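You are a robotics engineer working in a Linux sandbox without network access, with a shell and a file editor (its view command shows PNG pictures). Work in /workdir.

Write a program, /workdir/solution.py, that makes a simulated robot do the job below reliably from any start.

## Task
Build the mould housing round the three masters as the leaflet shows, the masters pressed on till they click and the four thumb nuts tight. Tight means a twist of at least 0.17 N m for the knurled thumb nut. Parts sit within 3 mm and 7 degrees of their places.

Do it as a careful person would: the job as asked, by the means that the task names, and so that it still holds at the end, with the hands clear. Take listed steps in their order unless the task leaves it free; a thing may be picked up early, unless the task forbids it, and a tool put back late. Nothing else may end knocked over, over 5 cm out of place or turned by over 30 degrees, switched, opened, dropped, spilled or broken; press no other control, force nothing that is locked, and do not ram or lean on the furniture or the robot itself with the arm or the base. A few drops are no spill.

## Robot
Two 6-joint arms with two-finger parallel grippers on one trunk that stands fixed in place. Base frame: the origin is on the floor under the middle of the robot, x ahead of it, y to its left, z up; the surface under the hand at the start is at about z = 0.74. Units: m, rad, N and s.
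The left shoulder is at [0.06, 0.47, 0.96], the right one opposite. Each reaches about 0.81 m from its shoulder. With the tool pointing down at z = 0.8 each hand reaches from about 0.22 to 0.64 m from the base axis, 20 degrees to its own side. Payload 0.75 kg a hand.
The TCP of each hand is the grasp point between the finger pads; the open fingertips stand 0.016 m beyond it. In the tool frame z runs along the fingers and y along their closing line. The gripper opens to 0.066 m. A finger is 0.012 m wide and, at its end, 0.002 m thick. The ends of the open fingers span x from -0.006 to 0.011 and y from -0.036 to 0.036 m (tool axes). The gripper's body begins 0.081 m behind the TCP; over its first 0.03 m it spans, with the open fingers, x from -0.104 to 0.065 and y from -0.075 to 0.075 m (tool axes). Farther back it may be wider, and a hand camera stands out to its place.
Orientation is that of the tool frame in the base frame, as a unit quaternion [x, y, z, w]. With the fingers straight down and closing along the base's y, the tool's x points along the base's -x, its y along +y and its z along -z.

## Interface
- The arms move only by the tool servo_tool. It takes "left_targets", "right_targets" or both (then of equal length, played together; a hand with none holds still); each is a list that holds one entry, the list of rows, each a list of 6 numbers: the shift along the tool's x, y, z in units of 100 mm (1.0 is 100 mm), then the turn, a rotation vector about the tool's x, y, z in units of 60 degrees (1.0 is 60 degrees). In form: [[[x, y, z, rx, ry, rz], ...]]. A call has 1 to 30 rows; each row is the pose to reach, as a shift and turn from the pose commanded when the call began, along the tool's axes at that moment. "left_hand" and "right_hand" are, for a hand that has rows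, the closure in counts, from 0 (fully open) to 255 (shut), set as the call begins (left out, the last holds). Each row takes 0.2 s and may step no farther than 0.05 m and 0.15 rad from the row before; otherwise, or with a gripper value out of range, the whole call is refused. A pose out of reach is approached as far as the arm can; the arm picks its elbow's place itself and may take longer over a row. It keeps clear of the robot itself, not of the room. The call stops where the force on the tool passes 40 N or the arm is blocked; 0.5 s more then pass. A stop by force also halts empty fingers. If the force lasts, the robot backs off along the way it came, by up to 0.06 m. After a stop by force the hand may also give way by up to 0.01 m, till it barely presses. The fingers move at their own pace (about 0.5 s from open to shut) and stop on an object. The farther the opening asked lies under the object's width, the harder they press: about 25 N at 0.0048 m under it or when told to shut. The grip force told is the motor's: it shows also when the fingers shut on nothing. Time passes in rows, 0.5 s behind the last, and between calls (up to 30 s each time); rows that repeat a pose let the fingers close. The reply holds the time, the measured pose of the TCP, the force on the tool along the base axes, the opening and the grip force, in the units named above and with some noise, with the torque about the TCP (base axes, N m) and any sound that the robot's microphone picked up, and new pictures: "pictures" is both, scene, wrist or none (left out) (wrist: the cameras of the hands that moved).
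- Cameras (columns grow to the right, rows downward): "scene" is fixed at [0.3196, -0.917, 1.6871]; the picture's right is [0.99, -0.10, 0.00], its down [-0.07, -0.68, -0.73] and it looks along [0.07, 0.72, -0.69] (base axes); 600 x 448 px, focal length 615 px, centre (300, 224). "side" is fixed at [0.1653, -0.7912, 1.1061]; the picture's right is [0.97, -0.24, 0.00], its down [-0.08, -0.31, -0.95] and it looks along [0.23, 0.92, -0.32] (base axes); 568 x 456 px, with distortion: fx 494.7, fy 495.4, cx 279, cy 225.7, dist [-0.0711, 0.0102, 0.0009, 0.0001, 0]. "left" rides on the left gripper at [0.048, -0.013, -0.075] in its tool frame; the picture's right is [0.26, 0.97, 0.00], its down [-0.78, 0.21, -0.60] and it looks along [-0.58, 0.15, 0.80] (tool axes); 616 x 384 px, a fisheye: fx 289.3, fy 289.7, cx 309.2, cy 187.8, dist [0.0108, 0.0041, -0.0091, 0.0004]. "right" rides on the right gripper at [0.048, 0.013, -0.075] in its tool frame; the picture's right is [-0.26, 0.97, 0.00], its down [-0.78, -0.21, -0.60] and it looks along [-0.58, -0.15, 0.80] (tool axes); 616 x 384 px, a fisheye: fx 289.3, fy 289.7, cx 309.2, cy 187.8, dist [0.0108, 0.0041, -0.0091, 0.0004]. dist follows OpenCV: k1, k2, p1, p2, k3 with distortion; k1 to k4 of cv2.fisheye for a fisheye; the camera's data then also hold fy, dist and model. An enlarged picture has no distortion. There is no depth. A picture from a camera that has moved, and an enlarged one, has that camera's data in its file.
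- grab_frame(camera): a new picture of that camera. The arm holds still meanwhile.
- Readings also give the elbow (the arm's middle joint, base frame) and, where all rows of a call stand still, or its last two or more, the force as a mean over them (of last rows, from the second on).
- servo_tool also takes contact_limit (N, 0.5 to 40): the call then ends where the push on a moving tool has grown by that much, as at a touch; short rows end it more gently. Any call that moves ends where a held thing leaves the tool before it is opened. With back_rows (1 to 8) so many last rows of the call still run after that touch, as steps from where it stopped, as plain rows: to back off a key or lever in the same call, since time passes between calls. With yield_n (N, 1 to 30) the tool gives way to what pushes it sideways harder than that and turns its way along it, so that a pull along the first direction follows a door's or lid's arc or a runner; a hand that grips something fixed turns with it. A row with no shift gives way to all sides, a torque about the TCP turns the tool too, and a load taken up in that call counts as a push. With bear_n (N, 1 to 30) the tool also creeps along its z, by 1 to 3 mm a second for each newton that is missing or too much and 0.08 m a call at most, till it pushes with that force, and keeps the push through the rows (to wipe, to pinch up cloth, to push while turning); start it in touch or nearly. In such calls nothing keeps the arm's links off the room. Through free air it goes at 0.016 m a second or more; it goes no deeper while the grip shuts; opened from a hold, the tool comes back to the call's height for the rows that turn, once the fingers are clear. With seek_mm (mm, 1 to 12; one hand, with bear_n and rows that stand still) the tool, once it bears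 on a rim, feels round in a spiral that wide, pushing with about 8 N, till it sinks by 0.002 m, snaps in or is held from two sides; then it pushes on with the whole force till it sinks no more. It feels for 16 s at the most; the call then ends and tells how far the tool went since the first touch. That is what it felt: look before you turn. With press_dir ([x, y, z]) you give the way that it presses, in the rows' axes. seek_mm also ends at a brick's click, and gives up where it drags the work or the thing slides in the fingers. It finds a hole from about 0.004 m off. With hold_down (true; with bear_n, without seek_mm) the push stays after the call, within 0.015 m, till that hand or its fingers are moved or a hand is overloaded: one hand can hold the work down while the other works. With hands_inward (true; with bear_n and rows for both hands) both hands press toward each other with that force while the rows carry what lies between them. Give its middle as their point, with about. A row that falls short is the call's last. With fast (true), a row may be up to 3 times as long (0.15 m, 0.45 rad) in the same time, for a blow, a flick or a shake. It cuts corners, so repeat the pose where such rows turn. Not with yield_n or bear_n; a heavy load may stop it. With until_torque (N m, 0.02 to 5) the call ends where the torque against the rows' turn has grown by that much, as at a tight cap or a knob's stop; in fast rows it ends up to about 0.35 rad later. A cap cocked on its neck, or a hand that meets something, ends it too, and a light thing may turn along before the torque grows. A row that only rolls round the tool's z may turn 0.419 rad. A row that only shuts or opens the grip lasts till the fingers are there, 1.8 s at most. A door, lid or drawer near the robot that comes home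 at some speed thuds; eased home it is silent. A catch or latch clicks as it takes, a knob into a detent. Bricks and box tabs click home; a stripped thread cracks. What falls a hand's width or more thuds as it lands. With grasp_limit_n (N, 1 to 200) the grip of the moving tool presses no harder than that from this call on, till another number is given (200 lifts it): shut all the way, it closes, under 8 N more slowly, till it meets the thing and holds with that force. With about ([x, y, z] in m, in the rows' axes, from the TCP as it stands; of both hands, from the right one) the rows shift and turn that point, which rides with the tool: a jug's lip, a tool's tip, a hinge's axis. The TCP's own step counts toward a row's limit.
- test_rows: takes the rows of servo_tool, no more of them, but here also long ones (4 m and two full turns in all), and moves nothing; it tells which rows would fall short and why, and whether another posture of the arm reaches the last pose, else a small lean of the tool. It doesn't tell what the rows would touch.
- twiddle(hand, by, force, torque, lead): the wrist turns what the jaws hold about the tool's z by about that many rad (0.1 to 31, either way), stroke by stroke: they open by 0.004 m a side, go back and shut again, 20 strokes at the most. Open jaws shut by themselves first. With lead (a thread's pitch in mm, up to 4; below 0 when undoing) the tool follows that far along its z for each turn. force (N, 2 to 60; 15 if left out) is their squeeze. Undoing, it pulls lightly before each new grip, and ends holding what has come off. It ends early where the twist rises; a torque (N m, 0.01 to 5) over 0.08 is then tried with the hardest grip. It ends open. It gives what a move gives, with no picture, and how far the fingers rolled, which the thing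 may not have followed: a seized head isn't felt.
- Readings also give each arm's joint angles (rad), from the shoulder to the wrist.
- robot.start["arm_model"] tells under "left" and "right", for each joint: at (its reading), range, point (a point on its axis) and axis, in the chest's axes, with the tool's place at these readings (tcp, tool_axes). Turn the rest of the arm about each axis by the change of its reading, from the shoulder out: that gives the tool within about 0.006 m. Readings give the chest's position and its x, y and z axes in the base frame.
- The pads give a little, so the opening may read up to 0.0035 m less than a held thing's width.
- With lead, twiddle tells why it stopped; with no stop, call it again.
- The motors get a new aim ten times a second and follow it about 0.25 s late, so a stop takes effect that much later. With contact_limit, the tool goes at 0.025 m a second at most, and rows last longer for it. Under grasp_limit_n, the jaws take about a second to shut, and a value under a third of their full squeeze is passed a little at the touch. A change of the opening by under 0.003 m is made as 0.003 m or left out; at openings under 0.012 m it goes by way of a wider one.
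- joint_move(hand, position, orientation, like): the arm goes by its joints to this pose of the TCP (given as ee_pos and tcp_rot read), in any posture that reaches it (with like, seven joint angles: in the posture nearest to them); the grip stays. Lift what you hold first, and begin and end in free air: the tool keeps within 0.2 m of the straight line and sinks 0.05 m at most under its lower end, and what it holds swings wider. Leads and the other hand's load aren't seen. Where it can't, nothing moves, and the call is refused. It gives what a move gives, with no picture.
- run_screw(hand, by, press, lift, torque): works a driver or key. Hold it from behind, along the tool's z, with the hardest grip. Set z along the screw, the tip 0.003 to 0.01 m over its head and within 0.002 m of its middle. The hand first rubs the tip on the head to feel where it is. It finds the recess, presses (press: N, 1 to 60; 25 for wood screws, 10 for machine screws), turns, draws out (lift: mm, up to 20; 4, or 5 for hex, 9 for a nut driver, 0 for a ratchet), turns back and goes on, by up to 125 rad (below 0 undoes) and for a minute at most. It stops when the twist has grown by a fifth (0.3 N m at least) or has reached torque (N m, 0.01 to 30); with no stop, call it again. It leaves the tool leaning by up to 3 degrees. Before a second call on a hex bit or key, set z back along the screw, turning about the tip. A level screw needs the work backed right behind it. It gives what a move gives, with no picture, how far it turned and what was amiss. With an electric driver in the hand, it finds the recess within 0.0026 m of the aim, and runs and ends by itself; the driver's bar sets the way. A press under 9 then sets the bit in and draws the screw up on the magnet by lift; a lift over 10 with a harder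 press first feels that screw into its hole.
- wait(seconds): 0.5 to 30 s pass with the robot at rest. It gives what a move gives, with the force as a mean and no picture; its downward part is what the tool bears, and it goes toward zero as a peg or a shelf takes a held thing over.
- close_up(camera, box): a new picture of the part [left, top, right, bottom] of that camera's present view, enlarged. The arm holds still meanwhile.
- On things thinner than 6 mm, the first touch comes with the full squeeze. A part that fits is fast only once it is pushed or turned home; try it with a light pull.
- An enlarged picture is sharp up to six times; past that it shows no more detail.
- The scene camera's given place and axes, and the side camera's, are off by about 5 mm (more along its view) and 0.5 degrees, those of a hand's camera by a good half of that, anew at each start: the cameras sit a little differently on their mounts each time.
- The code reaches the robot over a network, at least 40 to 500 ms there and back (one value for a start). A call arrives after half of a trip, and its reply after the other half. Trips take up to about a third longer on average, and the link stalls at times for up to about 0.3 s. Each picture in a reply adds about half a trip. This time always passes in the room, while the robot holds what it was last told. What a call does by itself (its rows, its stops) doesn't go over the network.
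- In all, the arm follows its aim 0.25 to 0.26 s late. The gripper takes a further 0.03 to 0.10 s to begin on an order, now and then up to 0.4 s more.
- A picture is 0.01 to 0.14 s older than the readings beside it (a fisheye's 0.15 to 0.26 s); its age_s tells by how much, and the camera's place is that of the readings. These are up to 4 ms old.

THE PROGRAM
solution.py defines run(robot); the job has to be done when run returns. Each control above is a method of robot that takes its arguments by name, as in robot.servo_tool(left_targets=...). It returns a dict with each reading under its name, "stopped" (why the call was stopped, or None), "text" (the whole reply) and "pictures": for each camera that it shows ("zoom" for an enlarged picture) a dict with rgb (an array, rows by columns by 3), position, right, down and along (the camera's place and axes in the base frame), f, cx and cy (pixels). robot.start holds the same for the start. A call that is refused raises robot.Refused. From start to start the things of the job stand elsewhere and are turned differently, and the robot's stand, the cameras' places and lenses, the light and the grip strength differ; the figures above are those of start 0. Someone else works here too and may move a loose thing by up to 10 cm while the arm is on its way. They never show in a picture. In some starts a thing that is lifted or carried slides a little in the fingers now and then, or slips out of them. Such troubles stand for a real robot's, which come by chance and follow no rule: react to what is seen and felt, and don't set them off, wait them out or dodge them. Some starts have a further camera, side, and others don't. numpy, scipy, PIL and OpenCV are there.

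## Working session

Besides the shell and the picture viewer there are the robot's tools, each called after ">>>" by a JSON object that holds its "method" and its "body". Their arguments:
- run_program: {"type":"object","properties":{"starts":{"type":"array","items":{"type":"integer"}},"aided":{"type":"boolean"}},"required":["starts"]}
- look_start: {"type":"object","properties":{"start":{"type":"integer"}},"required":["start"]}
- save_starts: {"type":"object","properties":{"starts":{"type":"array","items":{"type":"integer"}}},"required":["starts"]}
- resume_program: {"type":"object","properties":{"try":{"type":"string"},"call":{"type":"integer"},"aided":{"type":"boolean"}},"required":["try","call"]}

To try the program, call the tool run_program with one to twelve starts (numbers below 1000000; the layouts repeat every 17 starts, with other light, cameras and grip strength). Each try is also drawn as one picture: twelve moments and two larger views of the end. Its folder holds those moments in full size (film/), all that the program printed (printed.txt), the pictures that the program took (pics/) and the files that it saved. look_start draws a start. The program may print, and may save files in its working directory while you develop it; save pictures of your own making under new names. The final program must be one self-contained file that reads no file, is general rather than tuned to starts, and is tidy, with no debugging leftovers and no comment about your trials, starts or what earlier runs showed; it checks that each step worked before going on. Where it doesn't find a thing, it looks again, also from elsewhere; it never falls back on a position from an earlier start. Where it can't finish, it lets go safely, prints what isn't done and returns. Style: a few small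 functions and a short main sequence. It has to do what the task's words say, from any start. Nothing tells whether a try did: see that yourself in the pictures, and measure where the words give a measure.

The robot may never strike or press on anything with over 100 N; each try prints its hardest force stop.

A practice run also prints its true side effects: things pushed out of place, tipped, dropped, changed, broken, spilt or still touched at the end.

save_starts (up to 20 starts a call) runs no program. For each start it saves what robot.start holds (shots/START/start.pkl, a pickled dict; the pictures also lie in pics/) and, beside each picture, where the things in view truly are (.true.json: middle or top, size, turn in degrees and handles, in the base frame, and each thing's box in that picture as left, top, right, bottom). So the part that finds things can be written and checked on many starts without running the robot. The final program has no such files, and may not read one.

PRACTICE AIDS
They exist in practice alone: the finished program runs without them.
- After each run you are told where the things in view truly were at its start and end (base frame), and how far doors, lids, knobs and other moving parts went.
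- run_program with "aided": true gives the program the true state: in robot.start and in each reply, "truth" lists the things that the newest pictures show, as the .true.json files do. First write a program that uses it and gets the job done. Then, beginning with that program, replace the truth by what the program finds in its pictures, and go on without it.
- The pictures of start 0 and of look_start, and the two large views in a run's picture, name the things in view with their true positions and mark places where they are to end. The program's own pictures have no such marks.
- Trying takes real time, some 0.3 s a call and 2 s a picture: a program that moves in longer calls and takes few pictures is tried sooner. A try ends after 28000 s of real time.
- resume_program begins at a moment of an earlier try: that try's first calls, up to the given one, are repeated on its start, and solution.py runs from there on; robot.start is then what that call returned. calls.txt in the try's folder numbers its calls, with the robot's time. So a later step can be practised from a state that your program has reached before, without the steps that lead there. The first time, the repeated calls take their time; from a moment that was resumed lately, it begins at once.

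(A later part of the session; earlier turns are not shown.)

```bash
cd /workdir && cat src/h_plan.py src/i_find.py
```

```text
# ---------------------------------------------------------------- choosing grasps and regrasps

REGRASP, SPARE, SKEWS = 4.0, 6 * MM, np.array([0, -12, 12]) * DEG


class Slot:
    """Where a part has to go, in the plate's axes; it begins to engage at entry above that."""

    def __init__(self, kind, x, y, z, entry, yaw=0):
        self.kind, self.T, self.entry = kind, shift(x * MM, y * MM, z * MM) @ rot_z(yaw * DEG), entry * MM
        self.thing, self.done = None, False


def strain(arm, relief, poses, widths, rise=30 * MM):
    """How awkward tool poses are for an arm; infinite where it cannot reach them or would touch something."""
    costs = np.full(poses.shape[:-2], np.inf)
    halves = np.broadcast_to(np.round((widths / 2 + SPARE) / MM).astype(int), costs.shape)
    for half in np.unique(halves):
        fit = (halves == half) & (abs(poses[..., 2, 1]) < 0.55) & (poses[..., 2, 2] < -0.3)
        if fit.any():
            slack = np.minimum(arm.slack(poses[fit]), arm.slack(shift(z=rise) @ poses[fit]))
            fit[fit] = slack > 0.03
            room = relief.room(poses[fit], hand_points(int(half)))
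            steep = np.maximum(poses[fit][:, 2, 2] + 0.7, 0) + poses[fit][:, 2, 1] ** 2
            stretch = 0.25 / (arm.joints(poses[fit])[:, 2] - 0.2) ** 2
            costs[fit] = 0.05 / slack[slack > 0.03] + stretch + np.array([np.inf, 3, 0.7, 0])[room] + 8 * steep
            for T in arm.unlucky:
                costs[fit] += 1.5 * (np.dot((12, 3), gap(T, poses[fit])) < 1.5)
    return costs


def skewed(poses, angle):
    """Tool poses turned about the upright through the pinch; the part turns to suit as the fingers shut."""
    return about(apply(poses, PINCH), rot_z(angle)) @ poses


def pick_costs(bench, relief, thing):
    """The cost of taking a part as it lies, by arm, skew, like of the part and grasp."""
    kind = thing.kind
    poses = skewed((thing.T @ kind.likes)[:, None] @ kind.grasps, SKEWS[:, None, None])
    costs = np.array([strain(arm, relief, poses, kind.widths) for arm in bench.arms])
    return costs + 2 * (1 + poses[..., 2, 2]) + kind.risks + 10 * abs(SKEWS)[:, None, None]


def free_spots(bench, relief, shun=None, count=9):
    """Level places, well apart and far from everything, where a part may be put down."""
    x, y = np.mgrid[-165:100:10, -305:306:10].reshape(2, -1) * MM
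    grid = np.ix_(*(low + np.arange(n) * MM for low, n in zip(relief.LOW, relief.SIZE)))
    free = cv2.distanceTransform(np.uint8(relief.heights < ground_height(*grid) + 2 * MM), cv2.DIST_L2, 3)
    places = np.c_[x, y, ground_height(x, y)]
    clearance = free[relief.cells(places)] * MM
    merit = np.where(clearance > 35 * MM, np.minimum(clearance, 0.06) - 0.08 * abs(y) - 0.2 * abs(x + 0.145), -np.inf)
    if shun is not None:
        merit[np.linalg.norm(apply(bench.board, places) - shun[:3, 3], axis=1) < 0.11] = -np.inf
    spots = []
    while len(spots) < count and merit.max() > -np.inf:
        spots.append(places[merit.argmax()])
        merit[np.linalg.norm(places - spots[-1], axis=1) < 55 * MM] = -np.inf
    return bench.board @ pose(spots)


def stances(kind):
    """Ways to let a part go on the ground: its pose, the rest that it comes to, and how far it topples into that."""
    options = []
    for number, (tilt, spin) in enumerate(kind.stances):
        for topple in (0, kind.topple / 2, kind.topple) if tilt == 0 else (0,):
            for twist in {spin, kind.stances[-1][1]} if tilt == 0 else (spin,):
                for side in (1, -1) if tilt + topple else (1,):
                    T = kind.grounded(rot_y(side * (tilt + topple) * DEG) @ rot_z(twist * DEG))
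                    for yaw in range(0, 360, 15):
                        rest = (yaw + 90 - 90 * side) % (360 // kind.flips) if tilt % 180 else (yaw + twist) % (360 // kind.spins)
                        options.append((rot_z(yaw * DEG) @ T, 24 * number + rest // 15, topple))
    return map(np.array, zip(*options))


@functools.cache
def hands_apart(kind):
    """For each grasp of one hand and each of the other (on each like of the part), whether both fit on it at once."""
    second = (kind.likes[:, None] @ kind.grasps).reshape(-1, 4, 4)
    points = np.r_[PALM.skin(20 * MM), finger_shape(8).skin(9 * MM)]
    solids = PALM.solids + finger_shape(8).solids
    apart = np.zeros((len(kind.grasps), len(second)), bool)
    for k, first in enumerate(kind.grasps):
        wide = np.flatnonzero(second[:, :3, 2] @ first[:3, 2] < 0.2)
        moved = apply(inv(first) @ second[wide], points)
        apart[k, wide] = np.all([solid.distance(moved).min(1) > 12 * MM for solid in solids], 0)
    return apart.reshape(len(kind.grasps), len(kind.likes), -1)


class Plan:
    """The cheapest way to get a part into its slot, by way of the board or the other hand where need be."""

    def __init__(self, bench, thing, slot, detour=False):
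        self.bench, self.thing, self.slot, self.kind, self.detour = bench, thing, slot, thing.kind, detour
        self.relief = bench.relief(thing)
        self.seats = bench.plate @ slot.T @ self.kind.likes
        self.onward = np.array([self.seating(arm, self.kind.grasps, self.kind.widths).min(0) for arm in bench.arms])
        self.direct, self.stops = self.onward.copy(), None

    def seating(self, arm, grasps, widths):
        lean = np.arccos(np.clip(-grasps[:, 2, 2], -1, 1))
        off_centre = np.hypot(*apply(grasps, PINCH)[:, :2].T)
        costs = strain(arm, self.relief, self.seats[:, None] @ grasps, widths - 3 * MM, self.slot.entry + 12 * MM)
        return costs + 4 * lean ** 2 + 20 * off_centre

    def add_stops(self):
        """Work out what it costs to go on from each place and rest on the board."""
        kind, spots = self.kind, free_spots(self.bench, self.relief, self.thing.T if self.detour else None)
        poses, rests, topples = stances(kind)
        self.stops = (spots[:, None] @ poses).reshape(-1, 4, 4)
        rests = (72 * np.arange(len(spots))[:, None] + rests).ravel()
        topples = np.tile(topples, len(spots))
        costs = np.array([strain(arm, self.relief, self.stops[:, None] @ kind.grasps, kind.widths) for arm in self.bench.arms])
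        for _ in range(3):
            worth = np.full(rests.max() + 1, np.inf)
            np.minimum.at(worth, rests[topples == 0], (costs + kind.risks + self.onward[:, None]).min((0, 2))[topples == 0])
            self.worth = worth[rests] + REGRASP + topples / 20
            by_stop = (costs + self.worth[:, None]).min(1)
            self.onward = np.minimum(self.direct, by_stop)
        if self.detour:
            self.onward = by_stop

    def meetings(self, giver, grasps):
        """For a wall in these grasps: the cheapest pose in the air to pass it on, and the other hand's grasp."""
        kind, taker = self.kind, self.bench.other(giver)
        air = pose((0.34, 0, 0.93)) @ (rot_x(np.arange(24) * 15 * DEG) @ rot_z(np.array([0, np.pi]))[:, None]).reshape(-1, 4, 4)
        second = (kind.likes[:, None] @ kind.grasps).reshape(-1, 4, 4)
        costs = []
        for arm, held in ((giver, grasps), (taker, second)):
            poses = air[:, None] @ held
            slack = np.minimum(arm.slack(poses), arm.slack(poses @ shift(z=-50 * MM)))
            costs.append(np.where((slack > 0.1) & (poses[..., 2, 2] < 0.05), 0.2 / np.maximum(slack, 0.1), np.inf))
        nearest = np.add(*gap(grasps[:, None], kind.grasps) * np.array([30, 1])[:, None, None]).argmin(1)
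        onward = np.tile(self.direct[self.bench.arms.index(taker)], len(kind.likes))
        taking = np.where(hands_apart(kind).reshape(len(kind.grasps), -1)[nearest], onward, np.inf)
        total = (costs[0].T[:, :, None] + costs[1] + taking[:, None]).reshape(len(grasps), -1)
        where, which = np.unravel_index(total.argmin(1), costs[1].shape)
        return total.min(1) + REGRASP, air[where], which

    def first_grasp(self):
        """Cost and arm, then skew, like of the part and number of the grasp with which to pick it up."""
        kind, costs = self.kind, pick_costs(self.bench, self.relief, self.thing)
        if self.detour or (costs + self.onward[:, None, None]).min() > REGRASP + 2:
            if kind.topple:
                self.add_stops()
            elif kind.tone == "blue":
                self.onward = np.minimum(self.direct, [self.meetings(arm, kind.grasps)[0] for arm in self.bench.arms])
        total = costs + self.onward[:, None, None]
        side, skew, like, number = np.unravel_index(total.argmin(), total.shape)
        return total.min(), self.bench.arms[side], SKEWS[skew], like, number

    def next_move(self, arm):
        """What to do with the part as it truly sits in the hand: the kind of move and its goal."""
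        grasp, width = inv(arm.hold)[None], np.array([arm.width + 1.5 * MM])
        costs = self.seating(arm, grasp, width)[:, 0] + (np.inf if self.detour else 0)
        options = [(costs.min(), "seat", self.slot.T @ self.kind.likes[costs.argmin()])]
        if costs.min() > REGRASP and self.kind.topple:
            if self.stops is None:
                self.add_stops()
            costs = strain(arm, self.relief, self.stops @ grasp, width) + self.worth
            options.append((costs.min(), "rest", self.stops[costs.argmin()]))
        elif costs.min() > REGRASP and self.kind.tone == "blue":
            costs, air, which = self.meetings(arm, grasp)
            options.append((costs[0], "pass", (air[0], *divmod(which[0], len(self.kind.grasps)))))
        cost, move, goal = min(options, key=lambda option: option[0])
        if cost == np.inf:
            raise Trouble("no way to go on with the " + self.kind.name)
        return move, goal


def leaflet():
    """All slots in the order of the leaflet's steps."""
    top = 48 - POCKET_DEPTH
    return ([Slot(kind, 0, y, kind.half[2] / MM + 0.5, PEG_TOP - 0.5) for kind, y in ((EGG, 40), (CRYSTAL, 0), (CONE, -40))]
            + [Slot(POST, x, y, top - 24, STUD_TOP + POCKET_DEPTH) for x, y in STUDS[::-1]]
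            + [Slot(LONG_WALL, x, 0, 22, top) for x in (45, -45)]
            + [Slot(SHORT_WALL, 0, y, 22, top, 90) for y in (75, -75)]
            + [Slot(FRAME, 0, 0, top + 3, STUD_TOP - top)]
            + [Slot(NUT, x, y, STUD_TOP + 4.8, 1.7) for x, y in STUDS[::-1]])


# ---------------------------------------------------------------- finding the parts

HUES = {"orange": (27, 11, 0.55), "red": (-2, 15, 0.45), "purple": (271, 25, 0.3), "blue": (205, 20, 0.2), "brass": (52, 16, 0.1)}
GRAIN, GOOD_MATCH, FAIR_MATCH, SURE_MATCH = 2 * MM, 0.3, 0.45, 0.53


def likeness(view, grid, grounds):
    """For each tone, where a grid looks like a part of it; grey parts are what differs from the ground round them."""
    bright = (view.rgb.min(2) > 0.8 * view.rgb.max(2)) & (view.rgb[..., 1] > 0.7 * np.percentile(view.rgb[..., 1], 98))
    white = np.median(view.rgb[bright], 0) if bright.sum() > 500 else np.full(3, 200)
    rgb = np.float32((view.sample(view.pixels(grid), cv2.GaussianBlur(view.rgb, (0, 0), 0.7)) + 1) / white)
    hue, saturation, value = cv2.split(cv2.cvtColor(rgb, cv2.COLOR_RGB2HSV))
    maps = {tone: (abs(wrap(hue - middle, 360)) < width) & (saturation > least) for tone, (middle, width, least) in HUES.items()}
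    odd, level = np.zeros_like(hue), np.log(rgb)
    for ground in filter(np.any, grounds):
        plain = np.float32(ground & (np.linalg.norm(level - np.median(level[ground], 0), axis=2) < 0.5))[..., None]
        mean = cv2.blur(level * plain, (51, 51)) / (cv2.blur(plain, (51, 51))[..., None] + 1e-4)
        odd += ground * np.clip(np.linalg.norm(level - mean, axis=2) / 0.4, 0, 1)
    maps["any"] = odd * ((saturation < 0.3) | (abs(hue - 140) < 30)) * ~maps["brass"]
    maps["black"] = (saturation < 0.25) & (value < 0.45)
    maps["brass"] = maps["brass"] + 0.2 * odd
    return {tone: np.float16(image) for tone, image in maps.items()}


class Survey:
    """Wide pictures laid over the ground, in which to look for loose parts."""

    def __init__(self, bench):
        self.bench, self.views, self.weights, self.maps = bench, [], [], []
        x, y = np.mgrid[TABLE_EDGE + 4:LEAFLET_EDGE + 15:GRAIN / MM, -500:500:GRAIN / MM]
        self.grid = apply(bench.board, np.dstack([x, y, np.full_like(x, -BOARD_DEPTH)]) * MM)
        outside = np.max([BOARD[0] - x, x - BOARD[1], abs(y) - BOARD[2]], 0)
        self.grounds = outside < -6, outside > 6

    def add(self, views):
        known = [(thing.kind.shape, thing.T) for thing in self.bench.things] + [(FITTINGS, self.bench.board)]
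        for view in views:
            seen, distance = view.shows(self.grid, known), np.linalg.norm(self.grid - view.T[:3, 3], axis=2)
            self.views.append(view)
            self.weights.append(np.float32(seen * sum(self.grounds) * (0.3 / distance) ** 4))
            self.maps.append(likeness(view, self.grid, [seen & ground for ground in self.grounds]))

    def places(self, kind, count):
        """The places that look most like a kind of part, leaving out what known things account for."""
        size, tried = kind.half[:2].max(), np.zeros(self.grid.shape[:2], bool)
        on_plate = (abs(apply(inv(self.bench.plate), self.grid)[..., :2]) < PLATE.corners.max(0)[:2] + 10 * MM).all(2)
        for _ in range(count):
            total = sum(weight * maps[kind.tone] for weight, maps in zip(self.weights, self.maps))
            total, weight = (cv2.GaussianBlur(a, (0, 0), 0.6 * size / GRAIN) for a in (total, sum(self.weights)))
            image = total / (weight + 0.2 + 0.2 * cv2.dilate(weight, np.ones((41, 41)))) * np.where(on_plate, 0.25, 1)
            place = self.grid[np.unravel_index(np.where(tried, -1, image).argmax(), image.shape)]
            tried |= np.linalg.norm(self.grid - place, axis=2) < max(size, 25 * MM)
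            yield place

    def best_views(self, point, count=4):
        """The nearest views in which the fingers leave a point free."""
        points = point + block((-12, 12), (-12, 12), (0,))
        merit = [view.clear(points).mean() ** 2 / np.linalg.norm(point - view.T[:3, 3]) for view in self.views]
        return [self.views[k] for k in np.argsort(merit)[::-1][:count] if merit[k] > 0]

    def fit(self, kind, T):
        """Refine a pose; one that is nearly level is made so, and counts a little more."""
        views, covers = self.best_views(T[:3, 3]), screens(self.bench, T)
        fit = fit_pose(views, kind.shape, T, doubt(3, 8), covers, (7, 4, 3))
        level = settled(self.bench, kind, fit.T)
        rise, tilt = gap(level, fit.T)
        if rise < 7 * MM and tilt * kind.half.max() < 3.7 * MM:
            fit.T = fit_pose(views, kind.shape, level, seen_from(level, doubt((3, 3, 0.05), (0.05, 0.05, 8))), covers, (4, 3)).T
            fit.support += 0.05
        return fit

    def examine(self, kind, place):
        """Try a kind of part in every way that it can lie at a place, and give the best fit."""
        views, relief, covers = self.best_views(place), self.bench.relief(), screens(self.bench, pose(place))
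        slides = np.mgrid[-8:9, -8:9, 0:1].reshape(3, -1).T * max(2 * MM, kind.half.max() / 20)
        tries = [sorted((slid(views, kind.shape, relief.dropped(kind.shape, pose(place) @ T), slides, 2, covers) for T in lies),
                        key=lambda option: -option[0])[:2] for lies in kind.lies]
        tries = sorted(itertools.chain(*tries), key=lambda option: -option[0])[:5]
        tries = [slid(views, kind.shape, relief.dropped(kind.shape, T), slides / 2, 1, covers)[1] for _, T in tries]
        return max((self.fit(kind, T) for T in tries), key=lambda fit: fit.support)

    def accept(self, kind, fit, least=SURE_MATCH):
        if fit.support < least or any(gap(thing.T, fit.T)[0] < 12 * MM for thing in self.bench.things):
            return False
        self.bench.things.append(Thing(kind, fit.T))
        for view, weight in zip(self.views, self.weights):
            weight *= view.shows(self.grid, [(kind.shape, fit.T)])
        return True

    def search(self, kind, hints, again):
        """Look for the missing parts of a kind; again gives more pictures of a doubtful place."""
        doubtful = []
        for place in itertools.chain(self.places(kind, missing(self.bench, kind) + 5), hints):
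            if not missing(self.bench, kind):
                return
            fit = self.examine(kind, place)
            if not self.accept(kind, fit):
                doubtful.append((fit.support - 0.02 * len(doubtful), fit.T[:3, 3]))
        for _, place in sorted(doubtful, key=lambda option: -option[0]):
            if missing(self.bench, kind):
                self.add(again(place))
                self.accept(kind, self.examine(kind, place), FAIR_MATCH)


def missing(bench, kind):
    return KIT[kind] - sum(thing.kind is kind for thing in bench.things)


def settled(bench, kind, T):
    """The level rest, on the plate, the board or the table, that is nearest to a pose."""
    ups = np.array([(T @ like)[:3, :3] @ rest[2, :3] for rest in kind.rests for like in kind.likes])
    T = about(T[:3, 3], swing(ups[ups[:, 2].argmax()], UP)) @ T
    drops = bench.board[2, 3] - np.array([0, BOARD_DEPTH, TABLE_DEPTH]) * MM - apply(T, kind.shape.corners)[:, 2].min()
    return shift(z=min(drops, key=abs)) @ T


def look_round(bench, point):
    """Wide pictures of a place from several sides."""
    x, y, _ = apply(inv(bench.board), point) / MM
    arm = bench.arms[int(point[1] < 0)]
    park(bench, bench.other(arm))
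    return [view for dx, dy in ((-70, 0), (20, 60), (20, -60)) for view in overview(bench, arm, x + dx, y + dy, 0.22)]


def take_stock(bench):
    """Find every part that is not built in yet, first where it is expected and then anywhere."""
    expected = [(t.kind, t.T) for t in bench.things if t.slot is None] or [(kind, bench.board @ T) for kind, T in HOMES]
    survey, views = Survey(bench), []
    for arm in sorted(bench.arms, key=lambda arm: -gap(arm.tool, rest_pose(arm))[0]):
        for x, y in [(-130, 70), (-130, 290), (-60, 400), (130, 300), (130, 100), (0, 100)]:
            views += overview(bench, arm, x, y * arm.side)
        park(bench, arm)
    bench.things, bench.blind = [t for t in bench.things if t.slot is not None], False
    survey.add(views)
    gone = [(kind, T) for kind, T in expected if not survey.accept(kind, survey.fit(kind, T), FAIR_MATCH)]
    for kind in KIT:
        survey.search(kind, [T[:3, 3] for other, T in gone if other is kind], functools.partial(look_round, bench))
    debug_stock(bench, survey)
```

```bash
cd /workdir && cat src/j_hands.py src/k_nuts.py
```

```text
# ---------------------------------------------------------------- fine motions

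class Approach:
    """Toward a goal along a line in short steps, steered by the readings so that given points keep to that line."""

    EASE = np.array([1.3, 2, 3, 10, 10, 12]) * 1e-3

    def __init__(self, arm, goal, points=(FINGERTIP,), axis=UP):
        self.arm, self.goal, self.points, self.axis = arm, goal, np.array(points), axis
        self.focus = self.points.mean(0)
        self.across = np.eye(3) - np.outer(axis, axis)

    @property
    def height(self):
        return (apply(self.arm.tool, self.focus) - apply(self.goal, self.focus)) @ self.axis

    @property
    def stray(self):
        return np.linalg.norm((apply(self.arm.tool, self.points) - apply(self.goal, self.points)) @ self.across, axis=1).max()

    def step(self, rise, gain=0.6, push=0):
        """Move along the line or push harder; sideways it is mostly the wrist that steers, as it has the least friction."""
        arm, along = self.arm, np.eye(3) - self.across
        rates = arm.rates(self.focus)
        miss = np.r_[(apply(self.goal, self.focus) - apply(arm.tool, self.focus)) @ self.across,
                     to_vector(self.goal @ inv(arm.tool))[3:]]
        care = (np.kron(np.diag([1, 0]), self.across / (0.3 * MM) ** 2 + along / (2 * MM) ** 2)
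                + np.kron(np.diag([0, 1]), self.across / (0.45 * DEG) ** 2 + along / (0.15 * DEG) ** 2))
        steer = np.linalg.solve(rates.T @ care @ rates + np.diag(self.EASE ** -2), rates.T @ care @ miss)
        advance = np.linalg.solve(rates, np.r_[rise * self.axis, 0, 0, 0]) - push * self.axis @ rates[:3] / STIFFNESS
        if not arm.drive(arm.joints(arm.target) + gain * steer + advance):
            raise Trouble("the " + arm.name + " arm was stopped")

    def swoop(self, level, opening=None):
        """Go to a level without steering."""
        end = pose(level * self.axis) @ self.goal
        count = int(max(gap(self.arm.tool, end) / np.array([10 * MM, 0.1]))) + 2
        if not self.arm.follow(between(self.arm.tool, end, np.arange(1, count + 1) / count), opening):
            raise Trouble("the " + self.arm.name + " arm was stopped")

    def sink(self, level, step=3 * MM):
        """Go on to a level; tells whether nothing was in the way."""
        mark, idle, free = self.height, 0, max(self.arm.load, 1.5)
        while self.height > level + 0.7 * MM:
            drop = np.clip(self.height - level, 1.2 * MM, step)
            self.step(-drop, 0.6 if self.arm.load < free + 2 else 0.2)
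            idle += drop
            if self.height < mark - 0.8 * MM:
                mark, idle, free = self.height, 0, min(max(self.arm.load, 1.5), free + 0.5)
            if self.arm.load > free + 8 or idle > 5 * MM and self.arm.load > free + 3.5 or idle > 16 * MM:
                self.step(idle + 2 * MM, 0)
                return False
        return True

    def line_up(self, tolerance, tries=7):
        for _ in range(tries):
            if self.stray < tolerance:
                break
            self.step(0, 0.7)

    def climb(self, level):
        for _ in range(20):
            if self.height > level:
                break
            self.step((8 if self.arm.load > -2 else 4.5) * MM)


# ---------------------------------------------------------------- picking and placing

def sight(bench, arm, thing, spread, turns=(np.eye(4),)):
    """Refine a thing's pose in a new picture, searching a little wider if need be; tells whether it matched."""
    view, shape, covers = arm.look(thing.corners, 25), thing.kind.shape, screens(bench, thing.T, thing)
    fit = fit_pose([view], shape, thing.T, spread, covers, (24, 14, 7, 4))
    if fit.support < FAIR_MATCH:
        slides = np.mgrid[-8:9, -8:9, 0:1].reshape(3, -1).T * 0.4 * np.sqrt(spread[:3, :3].trace() / 2)
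        starts = [slid([view], shape, thing.T @ T, slides, 4, covers)[1] for T in turns]
        fits = [fit_pose([view], shape, T, spread, covers, (14, 7, 4)) for T in starts]
        fit = best_of([(fit.support + 0.05, fit)] + [(other.support, other) for other in fits])[1]
    debug_fit(bench, arm, view, thing, fit)
    if fit.support > GOOD_MATCH:
        thing.T = fit.T
    return fit.support > GOOD_MATCH


def sight_lying(bench, arm, thing):
    """Refine the pose of a thing that lies on the ground."""
    tilt = 1.5 if gap(settled(bench, thing.kind, thing.T), thing.T)[1] < 2 * DEG else 5
    turns = inv(thing.T) @ about(thing.T[:3, 3], rot_z(np.array([0, -15, 15, -30, 30]) * DEG)) @ thing.T
    if not sight(bench, arm, thing, seen_from(thing.T, doubt((3, 3, tilt / 2), (tilt, tilt, 5))), turns):
        raise Trouble("the " + thing.kind.name + " is not where it was")


def track_plate(bench, arm, point, spread=2):
    """Measure anew where the plate stands, as it can slide; the picture is taken round a point of it."""
    view = arm.look(point + block((-35, 35), (-35, 35), (-35, 0)))
    covers = [(thing.kind.shape, thing.T) for thing in bench.things]
    fit = fit_pose([view], PLATE, bench.plate, doubt((spread, spread, 0.02), (0.005, 0.005, spread / 3)), covers, (24, 14, 7, 4))
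    debug_plate(bench, view, fit, covers)
    if fit.support > 0.45:
        bench.move_plate(fit.T)
    return fit.support


def inspect(bench, arm):
    """Measure how the part sits in the fingers."""
    thing = arm.held
    thing.T = arm.tool @ arm.hold
    turns = inv(arm.hold) @ about(PINCH, rot_y(np.array([0, -10, 10, -20, 20, -32, 32]) * DEG)) @ arm.hold
    if not arm.holding or not sight(bench, arm, thing, seen_from(arm.hold, doubt((1.5, 0.4, 1.5), (1, 4, 1))), turns):
        raise Trouble("the " + thing.kind.name + " is not seen in the hand")
    arm.hold = inv(arm.tool) @ thing.T


def close_on(arm, thing, like, number):
    """Shut the fingers on a thing, which comes to lie square and midway between them."""
    kind = thing.kind
    arm.grip(0)
    arm.grip(0)
    if abs(arm.width + 1.5 * MM - kind.widths[number]) > 3.5 * MM:
        raise Trouble("the fingers missed the " + kind.name)
    hold = inv(arm.tool) @ thing.T @ kind.likes[like]
    pinch = hold @ kind.grasps[number] @ pose(PINCH)
    squared = about(pinch[:3, 3], swing(pinch[:3, 1], (0, 1, 0)))
    arm.held, arm.hold = thing, shift(y=-pinch[1, 3]) @ squared @ hold


def pick(bench, arm, thing, skew, like, number):
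    kind = thing.kind
    expected = thing.T @ kind.likes[like]
    park(bench, bench.other(arm))
    top = thing.corners[:, 2].max() - apply(expected @ kind.grasps[number], FINGERTIP)[2]
    travel(bench, arm, raised(arm, skewed(expected @ kind.grasps[number], skew), top + 18 * MM), kind.widths[number] + 2 * SPARE)
    sight_lying(bench, arm, thing)
    like = gap(thing.T @ kind.likes, expected)[1].argmin()
    approach = Approach(arm, skewed(thing.T @ kind.likes[like] @ kind.grasps[number], skew))
    approach.swoop(top + 4 * MM)
    approach.sink(6 * MM, 6 * MM)
    approach.sink(0)
    if approach.height > 3 * MM:
        approach.swoop(top + 18 * MM)
        raise Trouble("the fingers cannot get round the " + kind.name)
    approach.line_up(1.2 * MM, 3)
    close_on(arm, thing, like, number)
    approach.climb(14 * MM if kind.tone == "blue" else 4 * MM)
    approach.swoop(35 * MM)
    inspect(bench, arm)


def let_go(bench, arm, spare=SPARE):
    """Open the fingers and draw them up clear of the part."""
    thing, approach = arm.held, Approach(arm, arm.tool)
    thing.T, arm.held = arm.tool @ arm.hold, None
    arm.follow(arm.tool[None], arm.width + 1.5 * MM + 2 * spare, 2)
    top = thing.corners[:, 2].max() - apply(arm.tool, FINGERTIP)[2]
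    approach.climb(min(top, 12 * MM))
    approach.swoop(top + 20 * MM)


def bring(bench, arm, T, entry):
    """Carry the part to just above a pose and see how it sits in the fingers."""
    travel(bench, arm, shift(z=entry + 20 * MM) @ T @ inv(arm.hold))
    inspect(bench, arm)


def lowering(arm, T):
    """The approach that takes the held part down to a pose, steered by its lowest points."""
    corners = arm.held.kind.shape.corners
    heights = apply(T, corners)[:, 2]
    return Approach(arm, T @ inv(arm.hold), apply(arm.hold, corners[heights < heights.min() + 2 * MM]))


def put_down(bench, arm, T):
    bring(bench, arm, T, 0)
    thing, approach = arm.held, lowering(arm, T)
    approach.swoop(7 * MM)
    approach.sink(-4 * MM)
    if approach.height > 5 * MM:
        raise Trouble("the " + thing.kind.name + " does not get down to the board")
    let_go(bench, arm)
    thing.T = settled(bench, thing.kind, thing.T)
    sight_lying(bench, arm, thing)


def hand_over(bench, giver, T, like, number):
    """Pass a wall to the other hand in the air."""
    taker, thing = bench.other(giver), giver.held
    grasp = thing.kind.likes[like] @ thing.kind.grasps[number]
    travel(bench, giver, T @ inv(giver.hold))
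    inspect(bench, giver)
    travel(bench, taker, thing.T @ grasp @ shift(z=-45 * MM), 24 * MM)
    sight(bench, taker, thing, doubt(1.5, 1))
    goal = thing.T @ grasp
    approach = Approach(taker, goal, axis=-goal[:3, 2])
    approach.swoop(8 * MM)
    approach.line_up(2 * MM, 3)
    approach.swoop(0)
    approach.line_up(1 * MM, 4)
    close_on(taker, thing, like, number)
    giver.held = None
    giver.grip(24 * MM)
    Approach(giver, giver.tool, axis=-giver.tool[:3, 2]).swoop(50 * MM)
    park(bench, giver)
    inspect(bench, taker)
    return taker


def insert(bench, arm, slot, seat):
    """Lower the part into its slot, lifting it and aiming anew each time it catches."""
    for other in bench.arms:
        other.heard = ""
    for attempt in range(8):
        aside = rot_z(2.4 * attempt)[:3, 0] * 0.45 * MM * np.sqrt(max(attempt - 1, 0))
        bring(bench, arm, bench.plate @ seat, slot.entry)
        track_plate(bench, arm, apply(bench.plate, seat[:3, 3]))
        approach = lowering(arm, pose(aside) @ bench.plate @ seat)
        approach.swoop(slot.entry + 10 * MM)
        approach.sink(slot.entry + 2.5 * MM, 2 * MM)
        approach.line_up(0.5 * MM)
        debug_step(approach, "gate")
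        if approach.sink(slot.entry - 4 * MM, 1.5 * MM):
            approach.sink(min(6 * MM, slot.entry), 7 * MM)
            approach.sink(-5 * MM, 2.5 * MM)
        debug_step(approach, "end")
        if approach.height < 2.2 * MM:
            return
        approach.climb(slot.entry + 3 * MM)
    raise Trouble("the " + slot.kind.name + " does not go in")


def clicked(bench):
    return any(sound in arm.heard for arm in bench.arms for sound in ("snap", "click"))


def press_home(bench, thing):
    """Press a master on with the shut fingers on its top, harder and harder till it clicks."""
    kind, relief = thing.kind, bench.relief(thing)
    leans = rot_z(np.arange(24)[:, None] * 15 * DEG) @ rot_y(np.pi + np.array([0, 10, -10, 20, -20, 30, -30, 40, -40]) * DEG)
    poses = shift(z=kind.half[2]) @ pose(thing.T[:3, 3]) @ leans.reshape(-1, 4, 4) @ pose(-FINGERTIP)
    costs = np.array([strain(arm, relief, poses, 0) + 8 * (1 + poses[:, 2, 2]) + np.dot((3, 0.15), gap(arm.tool, poses))
                      for arm in bench.arms])
    side, number = np.unravel_index(costs.argmin(), costs.shape)
    arm, hold = bench.arms[side], pose(-thing.T[:3, 3]) @ poses[number]
    park(bench, bench.other(arm))
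    travel(bench, arm, shift(z=22 * MM) @ poses[number], 30 * MM)
    if not sight(bench, arm, thing, doubt((1.5, 1.5, 0.3), (1.5, 1.5, 0.01 if kind.round else 2))):
        raise Trouble("the " + kind.name + " is not seen on its peg")
    approach = Approach(arm, pose(apply(thing.T, kind.half[2] * UP) - kind.half[2] * UP) @ hold)
    approach.swoop(13 * MM, 0)
    approach.sink(4 * MM)
    approach.line_up(0.5 * MM, 4)
    approach.sink(-3 * MM, 2 * MM)
    for _ in range(10):
        debug_step(approach, "press")
        if clicked(bench) or approach.stray > 4 * MM or approach.height < -4 * MM or arm.load > 33:
            break
        approach.step(0, 0.4, push=4)
    arm.follow(arm.tool[None], rest=2)
    approach.swoop(25 * MM)


# ---------------------------------------------------------------- screwing the nuts down

PITCH, NUT_SEAT, TIGHT = 0.8 * MM, 57.5 * MM, 0.17
ARC_STEP, NUT_OPENING = 7.5 * DEG, 38 * MM


def longest_run(flags):
    edges = np.flatnonzero(np.diff(np.r_[0, flags, 0])).reshape(-1, 2)
    return slice(*max(edges, key=np.ptp, default=(0, 0)))


def stroke_arc(bench, arm, thing):
    """The longest clockwise sweep of grasps round a nut's axis that an arm can make, relative to the nut's middle."""
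    relief, best = bench.relief(thing), (0, None)
    seated = shift(*thing.T[:2, 3], bench.plate[2, 3] + NUT_SEAT)
    for grasp, _, _ in grasps(0, [(0, 0, 0.5)], (0, 15, 30, 40, 50, 60)):
        lean = round(np.arccos(-grasp[2, 2]) / DEG)
        arc = rot_z(-np.arange(96) * ARC_STEP) @ grasp @ shift(0 if lean else 3 * MM)
        fine = np.minimum(arm.slack(seated @ arc), arm.slack(shift(z=25 * MM) @ seated @ arc)) > 0.08
        fine &= arm.joints(seated @ arc)[:, 2] > 0.55
        fine &= relief.room(shift(z=-1.5 * MM) @ seated @ arc, hand_points(19)) == 3
        fine[1:] &= abs(np.diff(arm.joints(seated @ arc), axis=0)).max(1) < 0.3
        arc = arc[longest_run(fine)][:37]
        merit = len(arc) * (1 - lean / 150)
        if merit > best[0]:
            best = merit, arc
    return best + (arm,)


def twist(arm, centre):
    """The torque about the upright through a point that works against a clockwise turn, the joints' friction included."""
    force, moment = (np.array(arm.reply[arm.name + name]) for name in ("_force", "_moment"))
    return (moment + np.cross(arm.tool[:3, 3] - centre, force))[2]


class Strokes:
    """One hand at a nut on its stud: it grips, turns along an arc, lets go and goes back."""

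    def __init__(self, bench, arm, thing, arc):
        self.bench, self.arm, self.thing, self.arc, self.at = bench, arm, thing, arc, len(arc) // 2
        self.turned, self.twists = 0, []
        travel(bench, arm, shift(z=25 * MM) @ self.pose(self.at), NUT_OPENING)
        self.look()
        approach = Approach(arm, self.pose(self.at))
        approach.swoop(10 * MM)
        approach.sink(0.5 * MM)

    @property
    def height(self):
        return self.thing.T[2, 3] - self.bench.plate[2, 3]

    def pose(self, at):
        return pose(self.thing.T[:3, 3]) @ rot_z(-at * ARC_STEP) @ self.arc[0]

    def look(self):
        before = self.thing.T
        if not sight(self.bench, self.arm, self.thing, doubt((2.5, 2.5, 0.7), (0.3, 0.3, 0.01))):
            raise Trouble("the nut is not seen on its stud")
        moved, self.thing.T = self.thing.T, before
        self.bench.move_plate(shift(*(moved - before)[:2, 3]) @ self.bench.plate)
        self.thing.T = moved

    def move(self, end, opening=None):
        """Go to a place on the arc; if the grip is to change, the fingers first get time for that."""
        stops = np.linspace(self.at, end, int(np.ceil(abs(end - self.at))) + 1)
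        stops = np.r_[stops[:1].repeat(0 if opening is None else 3), stops[1:]]
        done, self.at = self.arm.follow(self.pose(stops), opening, free=bool(opening)), end
        if not done and self.arm.width > 15 * MM:
            raise Trouble("the " + self.arm.name + " arm was stopped at a nut")

    def regrip(self, at, look=False):
        self.move(at, NUT_OPENING)
        if look:
            self.look()
        approach = Approach(self.arm, self.pose(at))
        debug_step(approach, "regrip")
        if approach.height < -3 * MM:
            approach.climb(-2.5 * MM)
        if approach.height > 2.5 * MM:
            approach.sink(1 * MM)
        approach.line_up((1.2 if look else 2.5) * MM, 2)

    def turn(self, end, opening=None):
        """Turn the nut on, and give the twist that it then answers with."""
        angle = (end - self.at) * ARC_STEP
        self.move(end, opening)
        self.turned += angle
        self.thing.T = shift(z=-np.clip(self.height - NUT_SEAT, 0, angle * PITCH / (2 * np.pi))) @ self.thing.T
        self.twists.append(twist(self.arm, self.thing.T[:3, 3]))
        debug_turn(self)
        return self.twists[-1]

    def stroke(self, look):
        """A whole stroke, in pieces; tells whether the nut seems to have met the frame."""
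        self.regrip(0, look)
        piece = 4 if self.turned > 5 * 2 * np.pi - len(self.arc) * ARC_STEP else 12
        ends = np.linspace(0, len(self.arc) - 1, (len(self.arc) - 2) // piece + 2)[1:]
        return any(self.turn(end, 0 if end == ends[0] else None) > 0.21 for end in ends)

    def wrench(self):
        """Turn slowly in a fresh grip, and give the twist beyond the joints' friction."""
        friction = np.percentile(self.twists, 30)
        self.regrip(len(self.arc) / 2 - 1.5, True)
        twists = [self.turn(self.at + 0.55, None if k else 0) for k in range(4)]
        return np.mean(sorted(twists)[1:]) - friction

    def leave(self):
        self.arm.follow(self.arm.tool[None], NUT_OPENING, 2)
        Approach(self.arm, self.arm.tool).swoop(25 * MM)


def screw_down(bench, thing):
    """Run a nut down and tighten it till it twice answers with more than the twist asked for."""
    merit, arc, arm = max((stroke_arc(bench, arm, thing) for arm in bench.arms), key=lambda option: option[0])
    if merit < 2:
        raise Trouble("no hand can turn the nut")
    park(bench, bench.other(arm))
    strokes, met, firm = Strokes(bench, arm, thing, arc), False, 0
    for count in range(1, 120):
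        if met:
            net = strokes.wrench()
            debug_wrench(strokes, net)
            met, firm = net > 0.06 or firm > 0, firm + (net > TIGHT + 0.03)
        else:
            met = strokes.stroke(count % 6 == 0)
        if firm == 2 or strokes.turned > 8.5 * 2 * np.pi:
            break
    strokes.leave()
    strokes.look()
    if firm < 2 or strokes.height > NUT_SEAT + 1.5 * MM:
        raise Trouble("the nut does not get tight")
```

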